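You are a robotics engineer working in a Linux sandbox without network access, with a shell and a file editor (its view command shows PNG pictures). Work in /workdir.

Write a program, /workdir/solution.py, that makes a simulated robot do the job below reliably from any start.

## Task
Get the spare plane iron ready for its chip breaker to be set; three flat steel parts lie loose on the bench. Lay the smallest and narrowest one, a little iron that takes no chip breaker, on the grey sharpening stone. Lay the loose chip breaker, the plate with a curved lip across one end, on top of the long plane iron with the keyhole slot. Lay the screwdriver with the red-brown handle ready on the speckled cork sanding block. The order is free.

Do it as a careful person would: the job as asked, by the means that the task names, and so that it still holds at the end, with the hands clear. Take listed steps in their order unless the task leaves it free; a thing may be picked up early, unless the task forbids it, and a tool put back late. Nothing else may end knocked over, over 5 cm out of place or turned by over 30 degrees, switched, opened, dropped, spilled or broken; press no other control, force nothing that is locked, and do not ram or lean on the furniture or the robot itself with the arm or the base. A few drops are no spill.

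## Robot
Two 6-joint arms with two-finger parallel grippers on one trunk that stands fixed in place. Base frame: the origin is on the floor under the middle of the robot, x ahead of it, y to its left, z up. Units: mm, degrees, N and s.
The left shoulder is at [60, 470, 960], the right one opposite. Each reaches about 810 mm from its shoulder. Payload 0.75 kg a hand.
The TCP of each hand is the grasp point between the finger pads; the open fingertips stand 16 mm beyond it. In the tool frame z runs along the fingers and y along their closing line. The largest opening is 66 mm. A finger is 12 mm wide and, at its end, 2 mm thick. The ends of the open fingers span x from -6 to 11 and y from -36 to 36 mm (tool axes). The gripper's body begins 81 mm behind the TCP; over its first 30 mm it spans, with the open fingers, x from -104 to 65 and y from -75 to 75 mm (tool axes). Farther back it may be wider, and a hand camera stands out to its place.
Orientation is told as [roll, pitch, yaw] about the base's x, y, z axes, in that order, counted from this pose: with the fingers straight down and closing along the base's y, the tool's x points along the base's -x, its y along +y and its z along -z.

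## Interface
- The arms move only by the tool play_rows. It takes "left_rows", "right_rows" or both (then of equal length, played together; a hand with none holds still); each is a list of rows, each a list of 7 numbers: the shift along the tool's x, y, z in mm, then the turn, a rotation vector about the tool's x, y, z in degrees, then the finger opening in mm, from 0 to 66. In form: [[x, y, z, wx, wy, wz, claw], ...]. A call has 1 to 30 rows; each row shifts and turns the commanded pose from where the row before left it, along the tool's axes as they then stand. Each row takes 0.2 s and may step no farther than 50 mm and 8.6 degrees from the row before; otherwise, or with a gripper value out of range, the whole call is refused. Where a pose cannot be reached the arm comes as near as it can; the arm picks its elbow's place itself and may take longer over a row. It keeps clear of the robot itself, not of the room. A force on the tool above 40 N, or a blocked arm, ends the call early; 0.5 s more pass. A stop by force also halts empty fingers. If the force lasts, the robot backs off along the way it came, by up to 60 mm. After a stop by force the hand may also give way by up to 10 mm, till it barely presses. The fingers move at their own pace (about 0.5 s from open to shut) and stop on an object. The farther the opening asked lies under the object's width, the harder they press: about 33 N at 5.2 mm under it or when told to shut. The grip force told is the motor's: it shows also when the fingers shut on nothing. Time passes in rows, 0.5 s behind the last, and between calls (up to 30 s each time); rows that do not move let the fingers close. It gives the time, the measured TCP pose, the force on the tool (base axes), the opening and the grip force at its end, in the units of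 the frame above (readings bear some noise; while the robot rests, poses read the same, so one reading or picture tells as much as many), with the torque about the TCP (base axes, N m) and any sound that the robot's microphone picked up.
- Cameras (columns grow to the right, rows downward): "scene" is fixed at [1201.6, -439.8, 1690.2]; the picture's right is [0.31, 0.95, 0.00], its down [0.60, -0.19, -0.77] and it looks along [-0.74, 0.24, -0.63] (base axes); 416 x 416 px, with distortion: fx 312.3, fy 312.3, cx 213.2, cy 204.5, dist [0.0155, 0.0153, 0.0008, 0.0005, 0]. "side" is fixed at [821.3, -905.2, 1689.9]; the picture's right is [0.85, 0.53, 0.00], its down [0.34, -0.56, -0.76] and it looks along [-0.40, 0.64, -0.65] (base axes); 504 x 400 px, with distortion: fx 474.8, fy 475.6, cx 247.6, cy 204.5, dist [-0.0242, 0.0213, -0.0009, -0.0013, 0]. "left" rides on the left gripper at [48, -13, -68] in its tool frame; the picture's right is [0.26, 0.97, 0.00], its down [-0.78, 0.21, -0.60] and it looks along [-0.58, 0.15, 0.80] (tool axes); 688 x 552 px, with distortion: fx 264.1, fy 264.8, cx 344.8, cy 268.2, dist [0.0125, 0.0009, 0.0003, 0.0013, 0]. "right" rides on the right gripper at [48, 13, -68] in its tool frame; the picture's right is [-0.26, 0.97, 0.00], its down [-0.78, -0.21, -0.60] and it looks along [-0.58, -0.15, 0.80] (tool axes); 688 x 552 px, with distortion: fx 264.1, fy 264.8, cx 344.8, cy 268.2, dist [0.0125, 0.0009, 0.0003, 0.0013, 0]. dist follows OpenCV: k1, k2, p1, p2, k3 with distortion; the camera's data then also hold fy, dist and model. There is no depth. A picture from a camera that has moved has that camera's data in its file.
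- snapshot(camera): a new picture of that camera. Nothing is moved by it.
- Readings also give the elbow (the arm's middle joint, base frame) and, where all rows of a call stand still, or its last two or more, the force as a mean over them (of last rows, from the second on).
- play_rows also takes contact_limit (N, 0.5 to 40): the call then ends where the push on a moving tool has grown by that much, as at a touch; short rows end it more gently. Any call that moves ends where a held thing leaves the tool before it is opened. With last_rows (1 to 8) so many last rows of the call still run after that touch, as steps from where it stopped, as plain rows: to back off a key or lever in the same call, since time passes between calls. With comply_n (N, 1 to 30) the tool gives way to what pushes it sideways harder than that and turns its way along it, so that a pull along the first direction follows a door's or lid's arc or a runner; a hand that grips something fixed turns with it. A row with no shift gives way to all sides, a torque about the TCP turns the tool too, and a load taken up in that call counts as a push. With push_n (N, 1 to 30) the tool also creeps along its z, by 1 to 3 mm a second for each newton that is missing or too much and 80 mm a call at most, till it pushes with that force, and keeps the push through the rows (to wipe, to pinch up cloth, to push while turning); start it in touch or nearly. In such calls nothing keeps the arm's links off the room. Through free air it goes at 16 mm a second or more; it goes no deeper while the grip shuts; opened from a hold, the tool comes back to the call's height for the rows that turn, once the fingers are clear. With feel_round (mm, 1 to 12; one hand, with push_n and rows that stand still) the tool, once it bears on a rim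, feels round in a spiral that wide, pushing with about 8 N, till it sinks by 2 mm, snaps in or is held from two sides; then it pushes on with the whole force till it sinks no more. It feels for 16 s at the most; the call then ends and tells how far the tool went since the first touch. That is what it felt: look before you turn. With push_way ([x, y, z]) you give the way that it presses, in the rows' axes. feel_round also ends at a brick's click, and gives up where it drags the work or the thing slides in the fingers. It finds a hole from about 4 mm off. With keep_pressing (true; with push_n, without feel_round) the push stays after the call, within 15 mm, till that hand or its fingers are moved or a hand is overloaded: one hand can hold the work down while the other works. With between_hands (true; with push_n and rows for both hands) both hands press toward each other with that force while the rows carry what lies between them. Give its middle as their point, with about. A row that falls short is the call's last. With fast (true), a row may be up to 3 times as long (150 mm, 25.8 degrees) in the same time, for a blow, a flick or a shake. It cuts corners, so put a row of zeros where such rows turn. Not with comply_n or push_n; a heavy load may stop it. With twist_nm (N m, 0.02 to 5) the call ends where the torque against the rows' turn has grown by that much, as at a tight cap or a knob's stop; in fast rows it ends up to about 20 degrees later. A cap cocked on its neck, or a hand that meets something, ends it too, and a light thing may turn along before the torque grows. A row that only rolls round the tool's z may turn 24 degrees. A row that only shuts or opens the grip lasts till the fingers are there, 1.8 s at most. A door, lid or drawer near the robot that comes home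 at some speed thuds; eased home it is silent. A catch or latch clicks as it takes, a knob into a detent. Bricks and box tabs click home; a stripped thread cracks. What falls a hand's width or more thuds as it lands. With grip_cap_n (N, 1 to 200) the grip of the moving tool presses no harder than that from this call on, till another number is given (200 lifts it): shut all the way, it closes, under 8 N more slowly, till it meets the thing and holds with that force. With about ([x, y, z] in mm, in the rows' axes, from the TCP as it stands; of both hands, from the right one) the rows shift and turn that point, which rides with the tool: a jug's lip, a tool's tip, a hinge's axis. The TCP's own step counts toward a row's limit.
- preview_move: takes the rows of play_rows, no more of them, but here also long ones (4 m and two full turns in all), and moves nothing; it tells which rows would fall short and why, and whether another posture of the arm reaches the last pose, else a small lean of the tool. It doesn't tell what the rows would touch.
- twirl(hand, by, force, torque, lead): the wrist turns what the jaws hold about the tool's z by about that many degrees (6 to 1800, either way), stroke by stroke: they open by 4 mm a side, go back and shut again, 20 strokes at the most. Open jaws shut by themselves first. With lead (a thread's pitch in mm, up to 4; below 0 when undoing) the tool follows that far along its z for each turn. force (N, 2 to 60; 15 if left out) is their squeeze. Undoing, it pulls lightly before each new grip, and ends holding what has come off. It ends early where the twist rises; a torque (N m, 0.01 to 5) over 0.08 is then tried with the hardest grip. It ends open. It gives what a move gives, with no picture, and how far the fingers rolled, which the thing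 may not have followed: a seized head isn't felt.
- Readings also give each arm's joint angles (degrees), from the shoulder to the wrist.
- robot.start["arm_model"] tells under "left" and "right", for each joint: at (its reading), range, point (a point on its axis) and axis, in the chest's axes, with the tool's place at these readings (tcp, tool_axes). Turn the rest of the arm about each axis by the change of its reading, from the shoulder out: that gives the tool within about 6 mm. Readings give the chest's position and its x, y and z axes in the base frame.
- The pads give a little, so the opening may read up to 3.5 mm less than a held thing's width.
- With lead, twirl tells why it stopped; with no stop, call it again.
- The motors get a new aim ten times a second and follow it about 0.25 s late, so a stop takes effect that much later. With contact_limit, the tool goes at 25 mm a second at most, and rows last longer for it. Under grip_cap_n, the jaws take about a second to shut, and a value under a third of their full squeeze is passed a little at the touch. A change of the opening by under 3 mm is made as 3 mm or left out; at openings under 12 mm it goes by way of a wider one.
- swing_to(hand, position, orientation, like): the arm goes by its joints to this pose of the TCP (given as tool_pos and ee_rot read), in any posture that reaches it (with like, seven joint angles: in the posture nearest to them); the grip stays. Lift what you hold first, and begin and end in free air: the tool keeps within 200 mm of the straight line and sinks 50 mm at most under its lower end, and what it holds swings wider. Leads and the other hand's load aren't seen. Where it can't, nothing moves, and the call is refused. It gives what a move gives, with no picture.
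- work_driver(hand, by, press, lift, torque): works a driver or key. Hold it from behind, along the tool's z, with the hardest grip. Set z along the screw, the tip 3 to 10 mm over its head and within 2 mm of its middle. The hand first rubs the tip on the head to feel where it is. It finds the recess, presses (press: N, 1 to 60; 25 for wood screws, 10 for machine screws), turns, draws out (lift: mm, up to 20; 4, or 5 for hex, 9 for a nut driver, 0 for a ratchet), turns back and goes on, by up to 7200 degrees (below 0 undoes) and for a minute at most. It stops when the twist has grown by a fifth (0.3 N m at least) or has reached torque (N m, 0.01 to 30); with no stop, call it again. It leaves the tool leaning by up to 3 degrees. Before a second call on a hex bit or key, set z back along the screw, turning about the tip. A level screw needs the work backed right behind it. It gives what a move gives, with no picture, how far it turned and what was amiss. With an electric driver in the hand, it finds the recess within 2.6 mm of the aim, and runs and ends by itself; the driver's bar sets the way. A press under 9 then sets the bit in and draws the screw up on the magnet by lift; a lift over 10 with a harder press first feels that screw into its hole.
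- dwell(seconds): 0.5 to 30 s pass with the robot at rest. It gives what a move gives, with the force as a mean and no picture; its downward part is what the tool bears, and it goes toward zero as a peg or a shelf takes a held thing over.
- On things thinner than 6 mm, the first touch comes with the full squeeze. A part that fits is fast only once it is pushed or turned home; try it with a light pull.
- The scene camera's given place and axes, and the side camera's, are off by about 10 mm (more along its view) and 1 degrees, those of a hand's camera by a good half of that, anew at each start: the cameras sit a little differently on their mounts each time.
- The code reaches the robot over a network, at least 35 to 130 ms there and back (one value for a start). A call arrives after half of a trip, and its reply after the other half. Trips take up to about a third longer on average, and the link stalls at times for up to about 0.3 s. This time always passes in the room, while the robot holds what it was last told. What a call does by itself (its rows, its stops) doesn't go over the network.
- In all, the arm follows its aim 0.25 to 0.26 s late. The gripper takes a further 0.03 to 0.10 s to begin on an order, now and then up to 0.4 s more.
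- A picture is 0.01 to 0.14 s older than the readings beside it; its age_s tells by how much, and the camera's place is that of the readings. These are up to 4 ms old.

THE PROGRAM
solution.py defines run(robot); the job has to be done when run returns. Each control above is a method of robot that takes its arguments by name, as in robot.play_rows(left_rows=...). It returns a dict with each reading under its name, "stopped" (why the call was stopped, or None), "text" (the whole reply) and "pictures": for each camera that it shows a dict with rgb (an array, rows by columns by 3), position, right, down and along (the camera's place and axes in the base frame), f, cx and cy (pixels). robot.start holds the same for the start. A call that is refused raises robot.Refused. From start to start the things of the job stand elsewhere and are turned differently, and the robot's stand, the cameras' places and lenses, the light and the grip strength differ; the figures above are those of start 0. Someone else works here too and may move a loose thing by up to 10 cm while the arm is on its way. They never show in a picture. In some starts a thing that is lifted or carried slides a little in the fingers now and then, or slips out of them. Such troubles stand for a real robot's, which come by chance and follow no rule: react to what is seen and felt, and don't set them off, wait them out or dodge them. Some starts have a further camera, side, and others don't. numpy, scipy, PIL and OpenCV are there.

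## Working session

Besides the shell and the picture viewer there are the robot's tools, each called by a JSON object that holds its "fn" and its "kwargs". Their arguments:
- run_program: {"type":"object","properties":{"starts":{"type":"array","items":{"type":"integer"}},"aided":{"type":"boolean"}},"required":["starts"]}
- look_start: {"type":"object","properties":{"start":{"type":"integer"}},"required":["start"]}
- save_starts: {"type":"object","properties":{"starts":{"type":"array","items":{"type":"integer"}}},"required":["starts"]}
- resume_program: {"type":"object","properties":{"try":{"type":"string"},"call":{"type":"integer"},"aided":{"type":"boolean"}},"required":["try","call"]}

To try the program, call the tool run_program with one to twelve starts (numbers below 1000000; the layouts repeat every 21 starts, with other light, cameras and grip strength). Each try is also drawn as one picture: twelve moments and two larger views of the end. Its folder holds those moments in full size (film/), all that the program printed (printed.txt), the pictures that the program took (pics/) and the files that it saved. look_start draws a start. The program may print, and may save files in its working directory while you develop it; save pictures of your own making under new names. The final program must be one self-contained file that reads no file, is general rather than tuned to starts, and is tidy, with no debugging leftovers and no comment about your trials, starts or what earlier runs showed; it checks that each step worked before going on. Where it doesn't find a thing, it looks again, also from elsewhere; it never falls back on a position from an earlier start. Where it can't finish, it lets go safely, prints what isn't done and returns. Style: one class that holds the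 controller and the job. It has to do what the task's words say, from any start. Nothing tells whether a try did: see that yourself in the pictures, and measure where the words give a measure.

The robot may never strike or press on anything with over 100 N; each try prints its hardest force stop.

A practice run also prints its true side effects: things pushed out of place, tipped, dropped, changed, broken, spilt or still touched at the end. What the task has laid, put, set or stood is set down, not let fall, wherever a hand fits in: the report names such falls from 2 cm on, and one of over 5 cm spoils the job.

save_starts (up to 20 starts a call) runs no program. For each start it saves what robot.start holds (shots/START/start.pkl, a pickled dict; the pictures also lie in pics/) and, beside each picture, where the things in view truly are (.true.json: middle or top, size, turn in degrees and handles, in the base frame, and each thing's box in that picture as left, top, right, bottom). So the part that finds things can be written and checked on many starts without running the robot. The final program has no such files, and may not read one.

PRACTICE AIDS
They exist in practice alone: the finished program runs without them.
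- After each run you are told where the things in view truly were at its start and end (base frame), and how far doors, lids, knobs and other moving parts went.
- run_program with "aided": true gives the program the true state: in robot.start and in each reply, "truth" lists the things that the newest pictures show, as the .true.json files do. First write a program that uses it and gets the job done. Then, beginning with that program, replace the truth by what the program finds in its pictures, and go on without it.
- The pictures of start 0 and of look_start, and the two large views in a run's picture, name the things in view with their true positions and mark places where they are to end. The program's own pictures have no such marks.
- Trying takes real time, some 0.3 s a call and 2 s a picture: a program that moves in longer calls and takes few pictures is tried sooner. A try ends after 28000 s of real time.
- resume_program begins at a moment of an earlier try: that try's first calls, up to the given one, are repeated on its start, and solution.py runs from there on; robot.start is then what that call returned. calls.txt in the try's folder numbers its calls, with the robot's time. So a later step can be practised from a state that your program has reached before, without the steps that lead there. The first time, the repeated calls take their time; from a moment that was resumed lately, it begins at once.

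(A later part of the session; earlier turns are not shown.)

```bash
cd /workdir && cat src/m_job.py | head -300
```

```text
# ---------------------------------------------------------------- the controller and the job

# Where the left hand looks from (the right one opposite): x, y, height over the bench, turn inward and tilt.
SURVEY_PLACES = ((380, 200, 265, 18, 5), (280, 290, 260, 5, 0), (450, 220, 250, 0, 25), (400, 60, 230, 35, 10),
                 (430, 340, 250, -10, 10))


class Job:
    """Steers by the hand cameras: every grip and release is made relative to the thing as that hand sees it.
    A step that fails raises RuntimeError; the hand then lets go safely and the part is tried afresh."""

    def __init__(self, robot):
        self.robot = robot
        self.reading = robot.start
        self.command = {}  # the pose that each arm was last told; a stop voids them
        self.claw = dict.fromkeys(HANDS, FULL_OPENING)
        self.offsets = np.zeros(12)  # from the joints' readings to their true angles
        self.doubt = OFFSET_DOUBT.copy()  # the offsets' covariance
        self.given_mount = {hand: np.linalg.inv(self.read_tool(hand)) @ camera_pose(robot.start["pictures"][hand])
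                            for hand in HANDS}
        self.mount = {hand: (self.given_mount[hand], 0.0) for hand in HANDS}  # and how well it is calibrated
        self.hand = None  # the hand that is out over the bench
        self.view = None  # its last picture
        self.sightings = {}  # how each thing was last seen, unless a hand has moved it since
        self.poses = {}  # where the things are, as far as known
        self.missing = set(SEARCH_ORDER)  # the things that have to be searched for
        self.fallen = set()  # the parts that left the fingers and were not seen since
        self.dropped = set()  # the parts that fell from a height and were not set down since
        self.first_sightings = {}
        self.moved = set()  # the parts that a hand has moved
        self.setbacks = 0  # the failed tries on a part as it lies now
        self.failed_grips = []  # and the grips that they had
        self.laid = {}  # how each part was seen on its target
        self.held = None  # the name of the part in the fingers and its pose in the tool frame

    # ------------------------------------------------------------ moving

    def read_tool(self, hand):
        pose = shift(*self.reading[hand + "_tool_pos"])
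        pose[:3, :3] = Rotation.from_euler("xyz", self.reading[hand + "_ee_rot"], degrees=True).as_matrix()
        return pose @ FINGERS_DOWN

    def joints(self):
        return inverse(self.hand, self.read_tool(self.hand))

    def tool(self):
        """Where the tool truly is, as far as known."""
        return forward(self.hand, self.joints() + self.offsets[JOINTS[self.hand]])

    def joints_for(self, tools):
        return inverse(self.hand, within_reach(self.hand, tools)) - self.offsets[JOINTS[self.hand]]

    def opening(self):
        return self.reading[self.hand + "_gripper_width"]

    def swing(self, hand, pose):
        """Go to a pose as read, by the joints. This also makes the commanded pose known."""
        pose = within_reach(hand, pose)
        angles = Rotation.from_matrix((pose @ FINGERS_DOWN)[:3, :3]).as_euler("xyz", degrees=True)
        try:
            self.reading = self.robot.swing_to(hand=hand, position=pose[:3, 3].tolist(), orientation=angles.tolist(),
                                               like=list(self.reading[hand + "_joint angles"]))
        except self.robot.Refused:
            pose = self.read_tool(hand)
        self.command[hand] = pose

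    def play(self, joint_commands, retries=2):
        """Command these joint angles one after the other, and come to rest. Friction alone can trip the force stop
        of a stretched arm, so the way is taken up again after one."""
        hand, rows = self.hand, []
        for q in joint_commands:
            pose = forward(hand, q)
            step = step_between(self.command[hand], pose)
            for remaining in range(int(max(np.linalg.norm(step[:3]) / 45, np.linalg.norm(step[3:]) / 8)) + 1, 0, -1):
                step = step_between(self.command[hand], pose) / remaining
                rows.append([*step.tolist(), self.claw[hand]])
                self.command[hand] = self.command[hand] @ step_pose(step)
        rows.append([0.0] * 6 + [self.claw[hand]])
        for first in range(0, len(rows), 30):
            self.reading = self.robot.play_rows(**{hand + "_rows": rows[first:first + 30]})
            trouble = self.reading["stopped"] or "out of reach" in self.reading["text"] and "a pose was out of reach"
            if trouble:
                self.command.clear()
                self.swing(hand, shift(z=20) @ self.read_tool(hand))
                if "force" not in trouble or not retries:
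                    raise RuntimeError(trouble.partition(";")[0])
                reached = np.abs(np.reshape(joint_commands, (-1, 6)) - self.joints()).max(1)
                return self.play(joint_commands[reached.argmin() if len(reached) else 0:], retries - 1)

    def set_fingers(self, opening):
        self.claw[self.hand] = float(np.clip(opening, 0, FULL_OPENING))
        self.play([])

    def move(self, *waypoints, pace=30.0):
        """Go through the waypoints in straight lines, with the commands leading the joints against friction."""
        path = [self.tool()]
        for goal in waypoints:
            path += line(path[-1], goal, pace)
        joints = self.joints_for(np.array(path))
        lead, anchor, commands = inverse(self.hand, self.command[self.hand]) - joints[0], joints[0], []
        for q in joints[1:]:
            moved = np.abs(q - anchor) > 0.1
            lead = np.where(moved, np.where(q < anchor, *friction_leads(q)), lead)
            anchor = np.where(moved, q, anchor)
            commands.append(q + lead)
        self.play(commands)

    def settle(self, goal, tolerance=1.0):
        """Work off what friction has left of the fingertips' way to the goal, sparing the sticky shoulder."""
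        hand, weights = self.hand, np.array([0.6, 1, 1, 1.2, 1.0, 1.0])
        goal = forward(hand, self.joints_for(goal)) @ shift(*TIP)

        def miss(q):
            return weights * step_between(goal, forward(hand, q) @ shift(*TIP))

        for _ in range(4):
            q = self.joints()
            error, slopes = -miss(q), slopes_of(miss, q)
            if np.linalg.norm(error[:3]) < tolerance and np.linalg.norm(error[3:]) < 2.5 * tolerance:
                return
            change = np.linalg.solve(slopes.T @ slopes + np.diag([0.3, 8, 0.5, 0.3, 0.3, 0.1]), slopes.T @ error)
            lead = inverse(hand, self.command[hand]) - q
            back, ahead = friction_leads(q)
            pushed = change + np.where(change > 0, np.maximum(lead, ahead), np.minimum(lead, back))
            self.play([q + np.where(np.abs(change) * np.linalg.norm(slopes, axis=0) > 0.3, pushed, lead)])

    def travel(self, goal):
        """With an empty hand: up, over and down to the goal."""
        start, goal = self.tool(), within_reach(self.hand, goal, EASY_REACH)
        heights = [max(BENCH_Z + 70, apply(pose, TIP)[2]) for pose in (start, goal)]
        self.claw[self.hand] = FULL_OPENING
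        self.move(*path_over(self.hand, start, goal, heights, 38), goal, pace=38)

    def use(self, hand):
        """Bring the other hand out of this one's way."""
        if self.hand not in (None, hand):
            self.travel(PARK[self.hand])
        if hand and hand not in self.command:
            self.swing(hand, PARK[hand])
        self.hand = hand

    # ------------------------------------------------------------ looking

    def look(self):
        """A picture from the hand's camera, with the fingers masked."""
        hand = self.hand
        picture = self.robot.snapshot(camera=hand)["pictures"][hand]
        if self.held is None and self.mount[hand][1] < 0.88:
            self.mount[hand] = max(self.mount[hand], calibrate_mount(picture, self.given_mount[hand], self.opening()),
                                   key=lambda fit: fit[1])
        tool = self.tool()
        self.view = dict(make_view(picture, tool @ self.mount[hand][0]), tool=tool)
        for hull in finger_hulls(self.opening()):
            hide(self.view, apply(tool, hull), 3)
        return self.view

    def learn(self, mismatch, noise):
        """Correct the joints' offsets by a mismatch that depends on them. A gross one counts for little."""
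        error, slopes = mismatch(self.offsets), slopes_of(mismatch, self.offsets)
        spread, noise = slopes @ self.doubt @ slopes.T, np.diag(noise ** 2)
        noise *= 1 + (error @ np.linalg.solve(spread + noise, error) / 4) ** 2
        gain = self.doubt @ slopes.T @ np.linalg.inv(spread + noise)
        self.offsets -= gain @ error
        self.doubt -= gain @ slopes @ self.doubt

    def note(self, name, pose):
        """Keep a pose fitted in the last picture. The joints' offsets are learnt from things that lie flat on the
        bench and from things that were seen before."""
        old, new = self.sightings.get(name), (self.hand, self.joints(), np.linalg.inv(self.view["tool"]) @ pose)
        distance = np.linalg.norm(new[2][:3, 3])
        if name not in {DRIVER} | self.fallen and lies_on_bench(self.poses.get(name, shift(z=BENCH_Z))):
            self.learn(lambda offsets: lean_and_height(sighted(new, offsets)), [1, 1, 2] + distance / np.r_[200, 200, 50])
        if old:
            distance = np.hypot(distance, np.linalg.norm(old[2][:3, 3]))
            self.learn(lambda offsets: step_between(sighted(old, offsets), sighted(new, offsets))[[0, 1, 5]],
                       [1.5, 1.5, 0.6] + distance / np.r_[60, 60, 350])
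        self.sightings[name] = new
        self.first_sightings.setdefault(name, new)
        self.missing.discard(name)
        self.fallen.discard(name)

    def tilt_doubt(self):
        """How far things may seem to lean in the next picture."""
        slopes = slopes_of(lambda q: np.degrees(forward(self.hand, q)[:3, 2]), self.joints())
        return np.sqrt(np.trace(slopes @ self.doubt[JOINTS[self.hand], JOINTS[self.hand]] @ slopes.T)) + 1.0

    def identify(self, spans):
        """Fit these things in the last picture, each within its span of where it was, a missing one anywhere."""
        view, found, tilt = self.view, {}, self.tilt_doubt()
        for name in sorted(SEARCH_ORDER, key=lambda name: (name not in self.poses, name == LONG and name in self.poses)):
            poses, pose = {**self.poses, **found}, None
            if name not in spans:
                continue
            if name in self.fallen:
                pose = locate_fallen(view, name, poses, tilt)
            elif name in self.poses:
                pose = locate(view, name, poses, spans[name], tilt)
            if pose is None and name in self.missing:
                pose, quality = detect(view, name, poses, (510, 0.28 * SHOULDER[self.hand][1]), (290, 430), tilt)
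                pose = pose if quality > GOOD_FIT else None
            if pose is not None:
                found[name] = pose
                mask(view, name, pose, name in JOBS or name not in self.poses)
        self.update(found)
        return set(found)

    def update(self, found):
        self.doubt += 0.02 * (OFFSET_DOUBT - self.doubt)
        for name, pose in found.items():
            self.note(name, pose)
        self.poses.update({name: levelled(sighted(seen, self.offsets)) for name, seen in self.sightings.items()})

    def observe(self, wanted, span=0.0):
        """Look for a thing where it is expected, or within span of there, and follow the things around it.
        Gives the names of those found."""
        view, spans = self.look(), {}
        if self.held:
            self.refit_held()
        for name in set(self.poses) - self.missing - {self.held and self.held[0]}:
            in_sight = share_in_sight(view, name, self.poses[name])
            if in_sight > 0.25 and np.linalg.norm(self.poses[name][:2, 3] - view["tool"][:2, 3]) < 200:
                spans[name] = 120 * (in_sight > 0.6)
        return self.identify({**spans, wanted: span})

    def refit_held(self):
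        """Follow the held part as it slides in the fingers, and mask it in the picture."""
        (part, in_tool), tool = self.held, self.view["tool"]
        for slack, tilt, needed in ((3, 3, FAIR_FIT), (8, 6, GOOD_FIT)):
            pose, quality = refine(self.view, part, tool @ in_tool, slack, tilt, False)
            if quality > needed:
                self.held = part, np.linalg.inv(tool) @ pose
            if quality > GOOD_FIT:
                break
        rim = np.vstack([BULK[part], BULK[part] - [0, 0, 4]])
        hide(self.view, apply(tool @ self.held[1], rim), 3)

    def lookouts(self, names):
        """Hands and tool poses to search from: towards where these things were last, then all round the bench."""
        for name in sorted(self.missing & set(names) & set(self.poses)):
            place = self.poses[name][:3, 3]
            hand = min(HANDS, key=lambda hand: np.linalg.norm(place - SHOULDER[hand]) - 200 * (hand == self.hand))
            yield hand, hand_pose(*place[:2], BENCH_Z, bearing(hand, place), 22) @ shift(z=-200)
        hands = sorted(HANDS, key=lambda hand: hand != self.hand)
        for (x, y, height, inward, tilt), hand in itertools.product(SURVEY_PLACES, hands):
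            side = np.sign(SHOULDER[hand][1])
            yield hand, hand_pose(x, side * y, BENCH_Z + height, -side * inward, tilt)

    def survey(self, names):
        """Search from one place after another until these things are found. After setbacks it begins elsewhere."""
        lookouts, first = list(self.lookouts(names)), 2 * max(self.setbacks - 1, 0)
        for hand, tool in lookouts[first:] + lookouts[:first]:
            if not self.missing & set(names):
                return
            self.use(hand)
            self.travel(tool)
            view = self.look()
            self.identify({name: 120 * (name in self.missing or share_in_sight(view, name, self.poses[name]) > 0.6)
                           for name in SEARCH_ORDER})
        if self.missing & set(names):
            raise RuntimeError("can't find the " + " and the ".join(sorted(self.missing & set(names))))

    # ------------------------------------------------------------ taking a part

    def front(self):
        """How near to the robot the bench surely comes between the arms, judged by what lay on it at first."""
        return min((apply(sighted(seen, self.offsets), outline(name) * (name in (LONG, BREAKER)))[:, 0].min()
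                    for name, seen in self.first_sightings.items() if name != DRIVER))

    def obstacles(self, *left_out):
        return obstacle_points(self.poses, *left_out)

    def look_from(self, tool, part):
        """Go to this tool pose and find the part. One that seems to lie on its target proves nothing unless the
        target is seen too."""
        self.travel(tool)
        found = self.observe(part, 130)
        if part not in found:
            self.missing.add(part)
            raise RuntimeError("it isn't where it was")
        if self.rests_on_target(part) and JOBS[part] not in found:
            self.missing.add(JOBS[part])

    def inspect(self, part, grip):
        """Look at a part from well short of this grip on it."""
        self.look_from(shift(z=15) @ self.poses[part] @ grip @ shift(z=-60), part)

    def approach(self, part):
        """Plan the part's move and look at it from there, until the plan stands. Gives the grip and a relay spot."""
        ready = []
        for looks in range(1, 5):
            cost, hand, option, spot = plan(part, self.poses, self.front(), self.failed_grips + ready)
            if not np.isfinite(cost):
                break
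            grip = grip_pose(part, *option)
            self.failed_grips.append((hand, option, 6.0))
            if ready and (hand, option[0]) == (ready[0][0], ready[0][1][0]):
                return grip, spot
            self.use(hand)
```

```bash
cd /workdir && cat src/m_job.py | tail -n +301
```

```text
            self.inspect(part, grip)
            self.failed_grips.pop()
            ready = [(hand, option, -2.0 * looks ** 3)]
        self.missing |= {part, JOBS[part]}
        raise RuntimeError("no hand finds a way to move it")

    def drag_clear(self, part):
        """Where a part is hard to grip as it lies, hook it with the shut fingertips and draw it to a better place."""
        as_it_lies = least_pick_cost(part, self.poses[part], self.obstacles(part)) + 8 * len(self.failed_grips)
        if as_it_lies < 25 or self.rests_on_target(part):
            return
        failed_drags = self.setbacks - len(self.failed_grips)
        plans = [plan for plan in plan_drags(part, self.poses, self.front())[4 * max(failed_drags, 0):]
                 if plan[0] + 10 + 10 * failed_drags < as_it_lies]
        if not plans:
            return
        _, hand, start, end = plans[0]
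        hook, way = np.linalg.inv(self.poses[part]) @ start, end @ np.linalg.inv(start)
        self.use(hand)
        self.inspect(part, shift(x=GRIP_X[part] - apply(hook, TIP)[0]) @ hook)
        self.claw[hand] = 0.0
        self.move(*(shift(z=height) @ self.poses[part] @ hook for height in (60, 27)), pace=10)
        if part == DRIVER:  # there is room beside it, whereas a slot has to be met exactly
            self.settle(shift(z=27) @ self.poses[part] @ hook)
        else:
            self.align(part, shift(z=27) @ hook, 2.0)
        start = self.poses[part] @ hook
        self.move(start, pace=4)
        self.move(start, way @ start, pace=5)
        self.move(shift(z=45) @ way @ start, pace=10)
        self.lose(part, way @ self.poses[part])
        self.survey([part])

    def finger_room(self, part, tool, *left_out):
        """How far each finger may stand off the part."""
        low, high = low_and_high(part, self.poses[part], self.obstacles(part, *left_out))
        gaps = free_gaps(tool, GRIP_WIDTH[part] / 2, np.vstack([low, high]) if part == SMALL else high)
        return np.clip(gaps / 2, LEAST_ROOM[part], min(10, (FULL_OPENING - GRIP_WIDTH[part]) / 2))

    def align(self, part, grip, tolerance):
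        """Bring the hand to this pose in the part's frame, as the pictures show it."""
        for _ in range(4):
            self.settle(self.poses[part] @ grip, tolerance / 2)
            before = self.poses[part]
            if part not in self.observe(part) or np.linalg.norm(before[:3, 3] - self.poses[part][:3, 3]) > 20:
                raise RuntimeError("it has moved")
            error = step_between(self.poses[part] @ grip @ shift(*TIP), self.tool() @ shift(*TIP))
            if abs(error[1]) < tolerance and np.linalg.norm(error[:3]) < 5 and np.linalg.norm(error[3:]) < 3.5:
                return
            self.move(self.poses[part] @ grip, pace=10)

    def descend(self, part, grip, depth, room):
        """Lower the fingers to this grip, telling them to go deeper until they are there or stand on the bench."""
        height = np.inf
        for _ in range(4):
            self.move(self.poses[part] @ shift(z=-depth) @ grip, pace=4)
            if part not in self.observe(part):
                raise RuntimeError("it has moved")
            error = apply(np.linalg.inv(self.poses[part]) @ self.tool(), TIP) - apply(grip, TIP)
            if abs(error[1]) > room + 2 or abs(error[0]) > 20:
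                raise RuntimeError("the fingers are not beside it")
            if error[2] < (DOWN_Z[part] if error[2] < height - 0.7 else DOWN_Z[part] + 1.5):
                return
            height, depth = error[2], depth + 3
        raise RuntimeError("the fingers don't get down beside it")

    def grasp(self, part, grip):
        """Lower the open fingers beside the part, close them on it and see how it sits."""
        self.move(shift(z=55) @ self.poses[part] @ grip, pace=15)
        for height, loosest in ((40, 6.0), (HOVER_Z[part], 2.5)):
            room = self.finger_room(part, self.poses[part] @ grip)
            self.claw[self.hand] = GRIP_WIDTH[part] + room.sum()
            hover = shift(z=height) @ grip @ shift(y=(room[1] - room[0]) / 2)
            self.move(self.poses[part] @ hover, pace=8)
            self.align(part, hover, np.clip(room.min() * loosest / 5, loosest / 3.5, loosest))
        grip = shift(z=-HOVER_Z[part]) @ hover
        beside = free_gaps(self.poses[part] @ grip, GRIP_WIDTH[part] / 2, self.obstacles(part))
        if part == BREAKER and (beside < room + 3).any():
            self.descend(part, shift(z=3.5) @ grip, 0.0, room.max())
        else:
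            self.descend(part, grip, PRESS_Z[part], room.max())
        in_tool = np.linalg.inv(self.tool()) @ self.poses[part]
        self.set_fingers(0)
        self.held = part, shift(y=-in_tool[1, 3]) @ in_tool
        del self.sightings[part]
        self.check_grip()
        if part == SMALL and part not in self.moved:  # it may lie with an edge under the long iron
            raised = shift(z=2) @ self.tool()
            out = way_out(part, self.poses[part], self.front(), self.obstacles(part))
            if out[:2, 3].any():
                self.move(raised, out @ raised, pace=5)
        self.look()
        self.refit_held()

    def check_grip(self):
        if not LEAST_GRIP[self.held[0]] < self.opening() < GRIP_WIDTH[self.held[0]] + 4:
            raise RuntimeError("it isn't in the fingers")

    # ------------------------------------------------------------ laying it down

    def carrying_height(self, goal):
        """The fingertips' height at which the held part just clears what lies on its way to this tool pose."""
        (part, in_tool), tool = self.held, self.tool()
        way = np.linspace(*((pose @ in_tool)[:2, 3] for pose in (tool, goal)), 12)
        obstacles = self.obstacles(part)
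        near = np.linalg.norm(obstacles[:, None, :2] - way, axis=-1).min(1) < 100
        ground = max(BENCH_Z + PLACE_HEIGHT[CORK if part == DRIVER else STONE], self.poses[part][2, 3], *obstacles[near, 2])
        return ground + 20 + apply(goal, TIP)[2] - (goal @ in_tool)[2, 3]

    def way_to(self, goal, above=0.0):
        """Tool poses that lift the held part gently and bring it to over this tool pose, and this much higher.
        On the way it stays over the bench, and so low that it can't fall far."""
        start, height = self.tool(), self.carrying_height(goal)
        rise = max(height - apply(start, TIP)[2], 0)
        inward = max(self.front() + EDGE_MARGIN - (start @ self.held[1])[0, 3], 0)
        heights = [apply(start, TIP)[2] + rise, height + above]
        return [*line(start, shift(z=min(rise, 10)) @ start, 5), shift(z=rise) @ start,
                *path_over(self.hand, shift(x=inward) @ start, goal, heights, 30)]

    def goal_on_target(self):
        """The best tool pose for laying the held part on its target, in the target's frame."""
        part, grip = self.held[0], np.linalg.inv(self.held[1])
        cost, index = plan_goal(self.hand, part, grip[None], self.poses[JOBS[part]], self.obstacles(part, JOBS[part]))
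        if not np.isfinite(cost[0]):
            raise RuntimeError(f"the {JOBS[part]} is out of this hand's reach")
        return GOALS[part][0][index[0]] @ grip

    def viewpoints(self, target, goal):
        """Places around the goal, best first, from where the held part and the fingers hide least of the target:
        each a tool pose and a height above the way there."""
        x, y, above = combinations(range(-100, 101, 20), range(-100, 101, 20), (5, 25)).T
        tools = shift(x, y) @ goal
        raised = within_reach(self.hand, shift(z=self.carrying_height(goal) + above - apply(goal, TIP)[2]) @ tools)
        edges = apply(self.view["tool"] @ np.linalg.inv(raised) @ self.poses[target], EDGES[target][0])
        in_sight = sample(cv2.erode(self.view["free"], np.ones((25, 25), np.uint8)), project(self.view, edges), 0)
        crosswise = np.abs(EDGES[target][1][:, 0]) < 0.9
        (part, in_tool), obstacles = self.held, self.obstacles(self.held[0])
        detour = np.hypot(x, y) + np.linalg.norm(tools[:, :2, 3] - self.tool()[:2, 3], axis=1)
        over_rim = distances(part, raised @ in_tool, obstacles[obstacles[:, 2] > BENCH_Z + 15]).min(1, initial=99) < 8
        merit = (np.minimum(in_sight.mean(1), 0.75) - excess(0.4 - in_sight.mean(1), 0.3) + 0.5 * np.minimum(in_sight[:, crosswise].mean(1), 0.6)
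                 - detour / 400 - above / 400 - 0.1 * over_rim - 0.06 * strain(self.hand, raised)
                 - excess(self.front() + 35 - (raised @ in_tool)[:, 0, 3], 15))
        chosen = []
        for index in np.argsort(-merit)[:120]:
            if all(np.hypot(x[index] - x[i], y[index] - y[i]) > 50 for i in chosen):
                chosen.append(index)
        return [(tools[index], above[index]) for index in chosen[:3]]

    def aim(self):
        """Find the held part's target afresh. Gives the pose that the part is to have on it."""
        target = JOBS[self.held[0]]
        for viewpoint in self.viewpoints(target, self.poses[target] @ self.goal_on_target()):
            self.move(*self.way_to(*viewpoint))
            self.check_grip()
            if target in self.observe(target, 130):
                return self.poses[target] @ self.goal_on_target() @ self.held[1]
        self.missing.add(target)
        raise RuntimeError(f"the {target} isn't where it was")

    def set_down(self, pose):
        """Carry the held part to this pose, let go and draw the hand back."""
        goal = pose @ np.linalg.inv(self.held[1])
        way = self.way_to(goal)
        self.move(*way, *line(way[-1], shift(z=7) @ goal, 8))
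        self.settle(shift(z=7) @ goal, PLACE_TOLERANCE[self.held[0]])
        self.move(shift(z=-3) @ goal, pace=3.5)
        self.check_grip()
        self.let_go()

    def let_go(self):
        (part, in_tool), tool = self.held, self.tool()
        self.poses[part], self.held = levelled(tool @ in_tool), None
        self.dropped.discard(part)
        self.set_fingers(GRIP_WIDTH[part] + 2 * min(self.finger_room(part, tool, JOBS[part]).min() + 2, 7))
        self.move(shift(z=35) @ self.tool(), pace=8)

    def lose(self, part, pose):
        """A part was left to itself at about this pose, and has to be searched for."""
        self.poses[part] = resting(part, pose, self.poses)
        if pose[2, 3] > BENCH_Z + PLACE_HEIGHT[JOBS[part]] + 15:
            self.dropped.add(part)
        self.sightings.pop(part, None)
        self.fallen.add(part)
        self.missing.add(part)
        self.lies_anew(part)

    def lies_anew(self, part):
        self.moved.add(part)
        self.setbacks, self.failed_grips = 0, []

    def rests_on_target(self, part):
        target = JOBS[part]
        relative = np.linalg.inv(self.poses[target]) @ self.poses[part]
        room = HALF_SIZE[target] - (0, 15 if part == BREAKER else 0)
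        return bool((np.abs(apply(relative, FOOTING[part])[:, :2]) < room).all()
                    and abs(relative[2, 3] - PLACE_HEIGHT[target]) < 10 and inclination(relative) < 12)

    # ------------------------------------------------------------ the job

    def transfer(self, part):
        """Move a part to its target, or to a spot from where it can be brought there. Tells whether it is in place."""
        self.survey([part, JOBS[part]])
        self.drag_clear(part)
        grip, spot = self.approach(part)
        if part in self.dropped or not self.rests_on_target(part):
            self.grasp(part, grip)
            self.set_down(self.aim() if spot is None else shift(z=self.poses[part][2, 3] - BENCH_Z) @ spot)
            self.lies_anew(part)
            self.inspect(part, grip)
        self.laid[part] = self.sightings[part]
        self.survey([JOBS[part]])
        return self.rests_on_target(part)

    def recover(self):
        """After a failed step: put a held part back where it was taken, and lift the open hand clear."""
        if self.held and self.opening() > LEAST_GRIP[self.held[0]]:
            self.set_down(self.poses[self.held[0]])
        elif self.held:
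            (part, in_tool), self.held = self.held, None
            self.lose(part, self.tool() @ in_tool)
        tool = self.tool()
        self.move(shift(z=max(BENCH_Z + 60 - apply(tool, TIP)[2], 0)) @ tool, pace=10)

    def still_in_place(self, part):
        """Look at a laid part again, from where it was seen to be in place."""
        hand, q, _ = self.laid[part]
        self.use(hand)
        self.look_from(forward(hand, q + self.offsets[JOINTS[hand]]), part)
        change = step_between(sighted(self.laid[part], self.offsets), self.poses[part])
        self.survey([JOBS[part]])
        return np.linalg.norm(change[:3]) < 8 and abs(change[5]) < 5 or self.rests_on_target(part)

    def attempt(self, step, *arguments):
        """Take a step. Gives what it gives, or None where it failed."""
        try:
            return step(*arguments)
        except (RuntimeError, ValueError, self.robot.Refused) as trouble:
            print(f"{step.__name__} failed: {trouble}")
            return None

    def work_on(self, part):
        """Try a part until it is in place. Tells whether it is."""
        self.setbacks, self.failed_grips = 0, []
        for _ in range(ATTEMPTS):
            in_place = None if self.held else self.attempt(self.transfer, part)
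            if in_place is None:
                self.setbacks += 1
                self.attempt(self.recover)
            if in_place or self.setbacks == PATIENCE:
                return bool(in_place)
        return False

    def run(self):
        for hand in HANDS:
            self.swing(hand, PARK[hand])
        self.attempt(self.survey, SEARCH_ORDER)
        placed = [part for part in JOBS if self.work_on(part)]
        undone = [part for part in JOBS
                  if not (part in placed and (part == placed[-1] or self.attempt(self.still_in_place, part))
                          or self.work_on(part))]
        if self.held:
            self.attempt(self.let_go)
        self.attempt(self.use, None)
        print("not done: " + ", ".join(undone) if undone else "done")


def run(robot):
    Job(robot).run()
```

```bash
cd /workdir && cat src/d_vision.py src/e_find.py
```

```text
# ---------------------------------------------------------------- seeing

# The share of edge points that has to fit: where a thing is expected on another or on the bench, anywhere else,
# and to end a search.
FAINT_FIT, FAIR_FIT, GOOD_FIT, SURE_FIT = 0.62, 0.68, 0.78, 0.9


def arc(x, radius, start, end, z):
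    angles = np.radians(np.linspace(start, end, 7))
    return [(x + radius * np.cos(a), radius * np.sin(a), z) for a in angles]


def slot(x0, x1, radius, z):
    return arc(x1, radius, 90, -90, z) + arc(x0, radius, -90, -270, z)


def on_breaker(points):
    return [(x, y, 9 + x * np.tan(np.radians(BREAKER_SLOPE))) for x, y, _ in points]


# Holes run clockwise, so that the material is always on an edge's left.
HOLES = {
    SMALL: [slot(-18.9, 2.7, 4.4, 3), arc(45.7, 4.0, 360, 51, 3)],
    LONG: [arc(63.9, 5.3, 90, -90, 2) + arc(-52.8, 9.2, -35, -325, 2)],
    BREAKER: [on_breaker(slot(-9.0, 2.5, 5.6, 0)),
              on_breaker([(31.2, 3.6, 0), (36.2, 3.6, 0), (36.2, -3.6, 0), (31.2, -3.6, 0)])],
}
SOLID_X = {SMALL: [*range(-44, -26, 3), *range(12, 38, 3)], BREAKER: [*range(-44, -17, 3), *range(42, 58, 3)]}


def edge_model(name):
    """Points on a thing's edges, and the edges' directions there. Round parts have no fixed edges and are left out."""
    loops = [along_sides(outline(name), 3.0)] + [along_sides(hole, 2.8) for hole in HOLES.get(name, [])]
    points, directions = (np.vstack(column) for column in zip(*loops))
    keep = {DRIVER: points[:, 0] < -28, BREAKER: points[:, 0] > -46}.get(name, slice(None))
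    return points[keep], directions[keep]


def driver_model(on_edge):
    """The edges of the screwdriver's blade and points on its oval handle, as it lies flat or on its narrow side."""
    x, angle = (a.ravel() for a in np.meshgrid(np.r_[1:66:4, 67:74:2], np.radians(np.arange(0, 360, 10))))
    radius, axis = (np.interp(x, *np.array(HALF_OUTLINE[DRIVER]).T[[0, i]]) for i in (1, 2))
    width, height = (0.82, 1.0) if on_edge else (1.0, 0.82)
    handle, lift = np.c_[x, width * radius * np.cos(angle), axis + height * radius * np.sin(angle)], [0, 0, 2.3 * on_edge]
    points, directions = EDGES[DRIVER]
    keep = points[:, 0] > (-47 if on_edge else -99)
    return points[keep] + lift, directions[keep], handle + lift


EDGES = {name: edge_model(name) for name in HALF_OUTLINE}
DRIVER_MODELS = driver_model(False), driver_model(True)


def edges_seen(name, camera):
    """The thing's edges in each way that it may lie, for a camera at this place in its frame. The screwdriver's
    handle shows its silhouette, and may hide the blade."""
    if name != DRIVER:
        yield EDGES[name]
        return
    for points, directions, handle in DRIVER_MODELS:
        facing = Rotation.align_vectors([camera - handle.mean(0)], [[0, 0, 1]])[0].as_matrix()
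        body, blade = (local[:, :2] / -local[:, 2:] for local in ((handle - camera) @ facing, (points - camera) @ facing))
        hull = ConvexHull(body)
        bare = (blade @ hull.equations[:, :2].T + hull.equations[:, 2]).max(1) > 0.04
        rim = along_sides(handle[hull.vertices], 2.5)
        yield tuple(np.vstack([a[bare], b[rim[0][:, 0] > 8]]) for a, b in zip((points, directions), rim))


def finger_edges(opening):
    """Points on the fingertips' silhouettes in the tool frame, and the edges' directions there."""
    lines = []
    for side in (-1, 1):
        inner = opening / 2 - 0.27
        outer_corner = np.array([TIP[0], inner + TIP_THICKNESS, TIP[2]])
        near_corner, far_corner = np.array([TIP[0], inner, TIP[2]]), np.array([TIP[0] - TIP_WIDTH, inner, TIP[2]])
        outer_way, inner_way = np.array([0.22, 0.40, -1]), np.array([-0.34, 0.09, -1])
        for line in ((outer_corner + 30 * outer_way, outer_corner + outer_way),
                     (near_corner - [1, 0, 0], far_corner + [1, 0, 0]),
                     (far_corner + inner_way, far_corner + 22 * inner_way)):
            lines.append(along_sides((np.array(line) * [1, side, 1])[::side], 1.2, closed=False))
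    return tuple(np.vstack(column) for column in zip(*lines))


def finger_hulls(opening):
    corners = np.array([(9.5, -1.5, 17.5), (9.5, 4, 17.5), (-3, -1.5, 17.5), (-36, 5, -80), (20, 0, -30),
                        (20, 25, -30), (20, 42, -48), (-36, 42, -80)])
    return [(corners + [0, opening / 2, 0]) * [1, side, 1] for side in (-1, 1)]


def project(view, points):
    """Pixel positions of points in the base frame; far outside for what is behind the camera."""
    local = (points - view["camera"][:3, 3]) @ view["camera"][:3, :3]
    ahead = local[..., 2] > 0.15 * np.linalg.norm(local, axis=-1)
    x, y = (np.where(ahead, local[..., i] / np.maximum(local[..., 2], 1e-6), 6.0) for i in (0, 1))
    k1, k2, p1, p2, k3 = view["dist"]
    r2 = np.minimum(x * x + y * y, 4.0)
    gain = 1 + r2 * (k1 + r2 * (k2 + r2 * k3))
    return np.stack([view["cx"] + view["f"] * (x * gain + 2 * p1 * x * y + p2 * (r2 + 2 * x * x)),
                     view["cy"] + view["fy"] * (y * gain + 2 * p2 * x * y + p1 * (r2 + 2 * y * y))], -1)


def project_edges(view, pose, points, directions):
    """Pixel positions of edge points, and the unit normals that point away from the material."""
    pixels = project(view, apply(pose, points))
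    way = project(view, apply(pose, points + 0.1 * directions)) - pixels
    return pixels, way[:, ::-1] * [-1, 1] / (np.linalg.norm(way, axis=1, keepdims=True) + 1e-9)


def sample(image, pixels, order=1):
    return map_coordinates(image, [pixels[..., 1], pixels[..., 0]], order=order, mode="nearest")


def colour_channels(rgb):
    """Brightness, warmth and redness as logarithms, whose steps don't depend on exposure or colour cast."""
    rgb = cv2.GaussianBlur(rgb.astype(np.float32), (0, 0), 0.8) + 10
    return np.log([rgb.mean(2), rgb[..., 0] / rgb[..., 2], rgb[..., 0] / rgb[..., 1]])


def hide(view, points, margin, filled=True):
    """Mark the convex hull of these points in the picture, or just its rim, as not to be looked at."""
    local = apply(np.linalg.inv(view["camera"]), points)
    local[:, 2] = np.maximum(local[:, 2], 0.2 * np.linalg.norm(local, axis=1))
    hull = cv2.convexHull(np.rint(project(view, apply(view["camera"], local))).astype(np.int32))
    if filled:
        cv2.fillConvexPoly(view["free"], hull, 0)
    cv2.polylines(view["free"], [hull], True, 0, 2 * margin)


def edge_strength(name, brightness, warmth, redness):
    """How much a step in the three channels, taken outward, looks like this thing's edge."""
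    if name == "finger":
        return brightness
    if name == STONE:
        return 1.4 * warmth
    if name == CORK:
        return np.hypot(0.7 * np.minimum(brightness, 0), 2 * np.minimum(redness, 0))
    if name == DRIVER:
        return np.sqrt(0.3 * brightness ** 2 + warmth ** 2 + 3 * np.minimum(redness, 0) ** 2)
    return np.hypot(0.7 * brightness, 1.4 * np.maximum(warmth, 0))


def find_edges(view, name, pixels, normals, reach):
    """Search along the normals: the offset in pixels of each point's edge, and its strength."""
    offsets = np.arange(-reach - 1, reach + 1.1, 0.5)
    spread = np.linspace(-1, 1, 7 if name == CORK else 3) * (6 if name == CORK else 1.5)
    grid = (pixels[:, None, None] + offsets[:, None, None] * normals[:, None, None]
            + spread[:, None] * (normals[:, ::-1] * [1, -1])[:, None, None])
    profiles = np.array([sample(channel, grid).mean(-1) for channel in view["channels"]])
    strength = edge_strength(name, *(profiles[..., 2:] - profiles[..., :-2]))
    offsets = offsets[1:-1]
    peak = (strength[:, 1:-1] >= strength[:, :-2]) & (strength[:, 1:-1] >= strength[:, 2:])
    merit = peak * np.sqrt(np.maximum(strength[:, 1:-1], 0)) * np.exp(-0.5 * (offsets[1:-1] / reach) ** 2)
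    best, rows = merit.argmax(1) + 1, np.arange(len(pixels))
    before, at, after = (strength[rows, best + i] for i in (-1, 0, 1))
    refined = offsets[best] + np.clip(0.25 * (before - after) / (before - 2 * at + after - 1e-9), -0.25, 0.25)
    return refined, np.where(merit.max(1) > 0, at, 0)


def fit_edges(view, name, model, pose, sigma, reaches, prior=None):
    """Refine a pose so that the model's edges lie on the picture's. sigma tells how far it may lie from the prior
    pose, as a shift and a turn in its own axes. Gives the pose, which points are in sight and which fit."""
    prior = pose if prior is None else prior
    points, directions = model
    for reach in reaches:
        pixels, normals = project_edges(view, pose, points, directions)
        in_sight = sample(view["free"], pixels, 0) > 0
        offsets, strength = find_edges(view, name, pixels, normals, reach)
        usable = in_sight & (strength > (0.025 if name == CORK else 0.035))
        slopes = np.stack([((project(view, apply(pose @ nudge, points)) - pixels) * normals).sum(1) / 0.01
                           for nudge in NUDGES], 1)
        stiffness = (0.8 * reach / np.asarray(sigma, float)) ** 2
        drift, step = step_between(prior, pose), np.zeros(6)
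        for _ in range(6):
            weights = usable / (1 + ((offsets - slopes @ step) / (0.3 * reach)) ** 2) ** 2
            step = np.linalg.solve((slopes.T * weights) @ slopes + np.diag(stiffness),
                                   (slopes.T * weights) @ offsets - stiffness * drift)
        pose = pose @ step_pose(step)
    return pose, in_sight, usable & (np.abs(offsets - slopes @ step) < 0.6 * reach)


NUDGES = [step_pose(0.01 * unit) for unit in np.eye(6)]


def camera_pose(picture):
    pose = shift(*picture["position"])
    axes = np.array([picture["right"], picture["down"], picture["along"]]).T
    pose[:3, :3] = Rotation.from_matrix(axes).as_matrix()
    return pose


def make_view(picture, camera):
    view = {key: picture[key] for key in ("rgb", "f", "cx", "cy")}
    view.update(fy=picture.get("fy", picture["f"]), dist=picture.get("dist", [0.0] * 5), camera=camera,
                channels=colour_channels(picture["rgb"]), free=np.zeros(picture["rgb"].shape[:2], np.uint8))
    view["free"][4:-4, 4:-4] = 1
    return view


def calibrate_mount(picture, mount, opening):
    """The camera's true pose in the tool frame, from the open fingertips in its picture, and the share that fits."""
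    view, model = make_view(picture, mount), finger_edges(opening)
    normals = project_edges(view, np.eye(4), *model)[1]
    brightness = cv2.GaussianBlur(view["channels"][0], (0, 0), 2.5)
    offsets = combinations(*[np.arange(-16.5, 17, 1.5)] * 3)
    pixels = project(view, model[0][::3] + offsets[:, None])
    steps = sample(brightness, pixels + normals[::3], 0) - sample(brightness, pixels - normals[::3], 0)
    start = shift(*offsets[np.minimum(steps, 0.2).mean(1).argmax()])
    pose, _, fits = fit_edges(view, "finger", model, start, [6, 6, 6, 0.5, 0.5, 0.5], (6, 4, 2, 1.5))
    return np.linalg.inv(pose) @ mount, fits.mean()


def inner_points(name):
    """Points well inside the thing's top, beside any holes."""
    if name == DRIVER:
        return np.array([(x, y, 12 + 0.07 * x) for x in range(14, 64, 4) for y in (-6, 0, 6)], float)
    x = np.repeat(np.linspace(-0.8, 0.85, 22) * HALF_SIZE[name][0], 2)
    width, z = (np.interp(x, *np.array(HALF_OUTLINE[name]).T[[0, i]]) for i in (1, 2))
    return np.c_[x, 0.62 * width * np.resize([-1, 1], len(x)), z]


def has_its_colour(view, name, pose):
    """Whether the surface at this pose stands out from the wood around it as the thing's does."""
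    points, directions = along_sides(outline(name), 5.0)
    inside, around = (project(view, apply(pose, p))
                      for p in (inner_points(name), points + 9 * np.cross(directions, [0, 0, 1])))
    inside, around = (p[sample(view["free"], p, 0) > 0] for p in (inside, around))
    if min(len(inside), len(around)) < 6:
        return name == LONG and len(around) >= 6  # the breaker may cover it
    brightness, warmth, redness = (np.median(sample(c, inside)) - np.median(sample(c, around)) for c in view["channels"])
    grain = np.median(np.hypot(*(sample(view["channels"][0], inside + e) - sample(view["channels"][0], inside - e)
                                 for e in 0.5 * np.eye(2))))
    if name == DRIVER:
        return redness > 0.18
    if name == CORK:
        return (brightness > 0.08 or redness > 0.06) and warmth > -0.15 and grain > 0.01
    if name == STONE:
        return warmth < -0.15 and grain > 0.01
    return (warmth < -0.03 or brightness > 0.3) and grain < 0.03


def groove_depth(view, name, pose):
    """How much a part's middle line stands out where it should be solid, as it does on the long iron's slot."""
    x = np.array(SOLID_X.get(name, []), float)[:, None]
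    points = np.stack(np.broadcast_arrays(x, [-10, 0, 10], np.interp(x, *np.array(HALF_OUTLINE[name]).T[::2])), -1)
    pixels = project(view, apply(pose, points))
    pixels = pixels[(sample(view["free"], pixels, 0) > 0).all(1)]
    if len(pixels) < 3:
        return 0.0
    brightness, warmth = (sample(channel, pixels) @ [-0.5, 1, -0.5] for channel in view["channels"][:2])
    return np.median(np.hypot(0.7 * brightness, 1.4 * warmth))


def refine(view, name, pose, slack, tilt, check_colour):
    """Fit a thing that lies within about slack of this pose. Gives its pose and how well it fits, from 0 to 1."""
    models = edges_seen(name, (np.linalg.inv(pose) @ view["camera"])[:3, 3])
    return max((fit_model(view, name, model, pose, slack, tilt, check_colour) for model in models), key=lambda fit: fit[1])


def fit_model(view, name, model, pose, slack, tilt, check_colour):
    (points, directions), camera = model, (np.linalg.inv(pose) @ view["camera"])[:3, 3]
    if (sample(view["free"], project(view, apply(pose, points)), 0) > 0).mean() < 0.15:
        return pose, 0.0
    scale = view["f"] / np.linalg.norm(camera)
    widest = np.clip(slack * scale, 4, 30)
    finest = np.clip(1.6 * scale, 2, 5) if name == DRIVER else np.clip(1.1 * scale, 2, 3.5)
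    reaches = np.r_[widest, np.geomspace(widest, finest, 5)]
    sigma = [1.5 * slack, 1.5 * slack, slack, tilt / 3 if name == DRIVER else tilt, tilt, 0.7 * slack]
    fitted, in_sight, fits = fit_edges(view, name, model, pose, sigma, reaches)
    crosswise = np.abs(directions @ [0, camera[2], -camera[1]]) > 0.3 * np.linalg.norm(camera[1:])
    groups = in_sight & crosswise, in_sight & ~crosswise
    if in_sight.mean() < (0.2 if name == LONG else 0.33) or groups[0].sum() < 3 or groups[1].sum() < 14:
        return pose, 0.0
    change = step_between(pose, fitted)
    if np.linalg.norm(change[3:5]) > 4 * tilt or abs(change[2]) > 3 * slack:
        return pose, 0.0
    quality = min(np.mean([fits[group].mean() for group in groups]), 0.75 + 0.35 * in_sight.mean())
    if slack > 5 or quality < SURE_FIT:  # a sure fit just where it was expected needs no other proof
        if (groups[0].sum() < 7 or check_colour and not has_its_colour(view, name, fitted)
                or groove_depth(view, name, fitted) > 0.12):
            return pose, 0.0
    return fitted, quality


def likeness(name, channels, seen):
    """How much each pixel of a bench map looks like the thing rather than like the wood."""
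    light = seen & (channels[0] > np.percentile(channels[0][seen], 80) - 0.7)
    brightness, warmth, redness = (c - np.median(c[light]) for c in channels)
    if name == DRIVER:
        value = (redness - 0.1) / 0.2
    elif name == CORK:
        value = np.minimum(redness / 0.06, brightness / 0.25)
    else:
        value = (0.8 * np.maximum(brightness - 0.1, 0) - warmth / 0.22) * (brightness > -0.7)
    return np.where(seen, np.clip(value, -0.2, 1), 0.2).astype(np.float32)


def candidates(view, name, centre, span, count):
    """The likeliest poses of a thing on the bench within span of centre, by its colour and outline."""
    cell = 2.5
    corners = outline(name)[outline(name)[:, 0] > -12] if name == DRIVER else outline(name)
    radius = int(np.linalg.norm(corners[:, :2], axis=1).max() * 1.12 / cell) + 6
    xs, ys = (c + cell * np.arange(-(s // cell) - radius, s // cell + radius + 1) for c, s in zip(centre, span))
    x, y = np.meshgrid(xs, ys)
    plane = np.stack([x, y, np.full_like(x, BENCH_Z + corners[:, 2].mean())], -1)
    pixels = project(view, plane)
    rays = view["camera"][:3, 3] - plane
    seen = (sample(view["free"], pixels, 0) > 0) & (rays[..., 2] > 0.4 * np.linalg.norm(rays, axis=-1))
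    if seen.sum() < 300:
        return []
    like = likeness(name, [sample(cv2.GaussianBlur(c, (0, 0), 1), pixels) for c in view["channels"]], seen)
    best, best_yaw = -np.inf, 0
    for yaw, scale in itertools.product(range(0, 360 if name == DRIVER else 180, 6), (0.9, 1.0, 1.1)):
        body = np.zeros((2 * radius + 1,) * 2, np.uint8)
        polygon = apply(turn("z", yaw), corners)[:, :2] * scale / cell + radius
        cv2.fillPoly(body, [np.rint(8 * polygon).astype(np.int32)], 1, shift=3)
        rim = cv2.dilate(body, cv2.getStructuringElement(cv2.MORPH_ELLIPSE, (9, 9))) - body
        score = cv2.matchTemplate(like, (body / body.sum() - rim / rim.sum()).astype(np.float32), cv2.TM_CCORR)
        best, best_yaw = np.maximum(best, score), np.where(score > best, yaw, best_yaw)
    poses = []
    while len(poses) < count and best.max() > 0.2:
        row, column = np.unravel_index(best.argmax(), best.shape)
        poses.append(shift(xs[column + radius], ys[row + radius], BENCH_Z) @ turn("z", best_yaw[row, column]))
        best[max(row - 7, 0):row + 8, max(column - 7, 0):column + 8] = 0
    return poses


def best_fit(view, name, guesses, tilt, expected=None):
    """Refine one guess after another, each a pose and its slack, until one surely fits. A fit counts for less if it
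    lies far from the expected pose."""
    best = (None, 0.0)
    for guess, slack in guesses:
        lean = tilt if inclination(guess) < 1 else 8.0
        pose, quality = refine(view, name, guess, slack, lean, name == DRIVER or lies_on_bench(guess))
        if expected is not None:
            quality -= np.clip((np.linalg.norm(step_between(expected, pose)[:3] * [1, 1, 1.5]) - 6) / 130, 0, 0.1)
        best = max(best, (pose, quality), key=lambda fit: fit[1])
        if best[1] > SURE_FIT:
            break
    return best


def detect(view, name, poses, centre, span, tilt):
    """Search the bench for a thing. Gives its pose and how well it fits."""
    variants = ([shift(x) for x in (0, -12, 12)] if name == DRIVER else
                turn("z", [0, 180]) if name in (SMALL, LONG, BREAKER) else [np.eye(4)])
    guesses = ((resting(name, pose @ variant, poses), slack) for pose in candidates(view, name, centre, span, 8)
               for slack in (7, 14) for variant in variants)
    if name == SMALL and STONE in poses:  # it hardly stands out from the stone
        on_stone = itertools.product(range(-42, 43, 14), (0, -13, 13), variants)
        guesses = itertools.chain(guesses, ((poses[STONE] @ shift(x, y, PLACE_HEIGHT[STONE]) @ variant, 9)
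                                            for x, y, variant in on_stone))
    return best_fit(view, name, guesses, tilt)


def locate(view, name, poses, span, tilt):
    """Find a thing at or near the pose it had, else within span of it. Gives its pose or None."""
    expected = poses[name]
    guesses = [(expected, 5), (expected, 10), (expected, 18)]
    guesses += [(expected @ shift(x, y), 8) for x, y in ((-12, 0), (12, 0), (0, -12), (0, 12), (-24, 0), (24, 0))]
    best = best_fit(view, name, guesses, tilt, expected)
    if best[1] < GOOD_FIT and span:
        propped = ((expected @ shift(z=abs(pitch) / 2) @ turn("y", pitch), slack)
                   for pitch in (9, -9, 18, -18) for slack in (6, 14) if name not in (STONE, CORK))
        for pose, quality in (best_fit(view, name, propped, tilt),
                              detect(view, name, poses, expected[:2, 3], (span, span), tilt)):
            if quality > max(GOOD_FIT, best[1] + 0.1):
                best = pose, quality
    return best[0] if best[1] > (FAIR_FIT if lies_on_bench(expected) else FAINT_FIT) else None


def locate_fallen(view, name, poses, tilt):
    """Find a part that fell near its known pose and may lean on other things. Gives its pose or None."""
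    steps = sorted(itertools.product(range(-36, 37, 18), range(-48, 49, 12), (0, -18, 18)), key=np.linalg.norm)
    guesses = ((resting(name, poses[name] @ shift(x, y) @ turn("z", yaw), poses), 9) for x, y, yaw in steps)
    best = detect(view, name, poses, poses[name][:2, 3], (130, 130), tilt)
    if best[1] < SURE_FIT:
        best = max(best, best_fit(view, name, guesses, tilt + 3), key=lambda fit: fit[1])
    return best[0] if best[1] > GOOD_FIT else None


def mask(view, name, pose, whole):
    """Keep a thing that was found from lending its edges to others."""
    if whole:
        hide(view, apply(pose, outline(name) * [1.04, 0.9, 1]), 1)
    if name == STONE:
        hide(view, apply(pose, EDGES[name][0]), 2, filled=False)


def share_in_sight(view, name, pose):
    return (sample(view["free"], project(view, apply(pose, BULK[name])), 0) > 0).mean()
```

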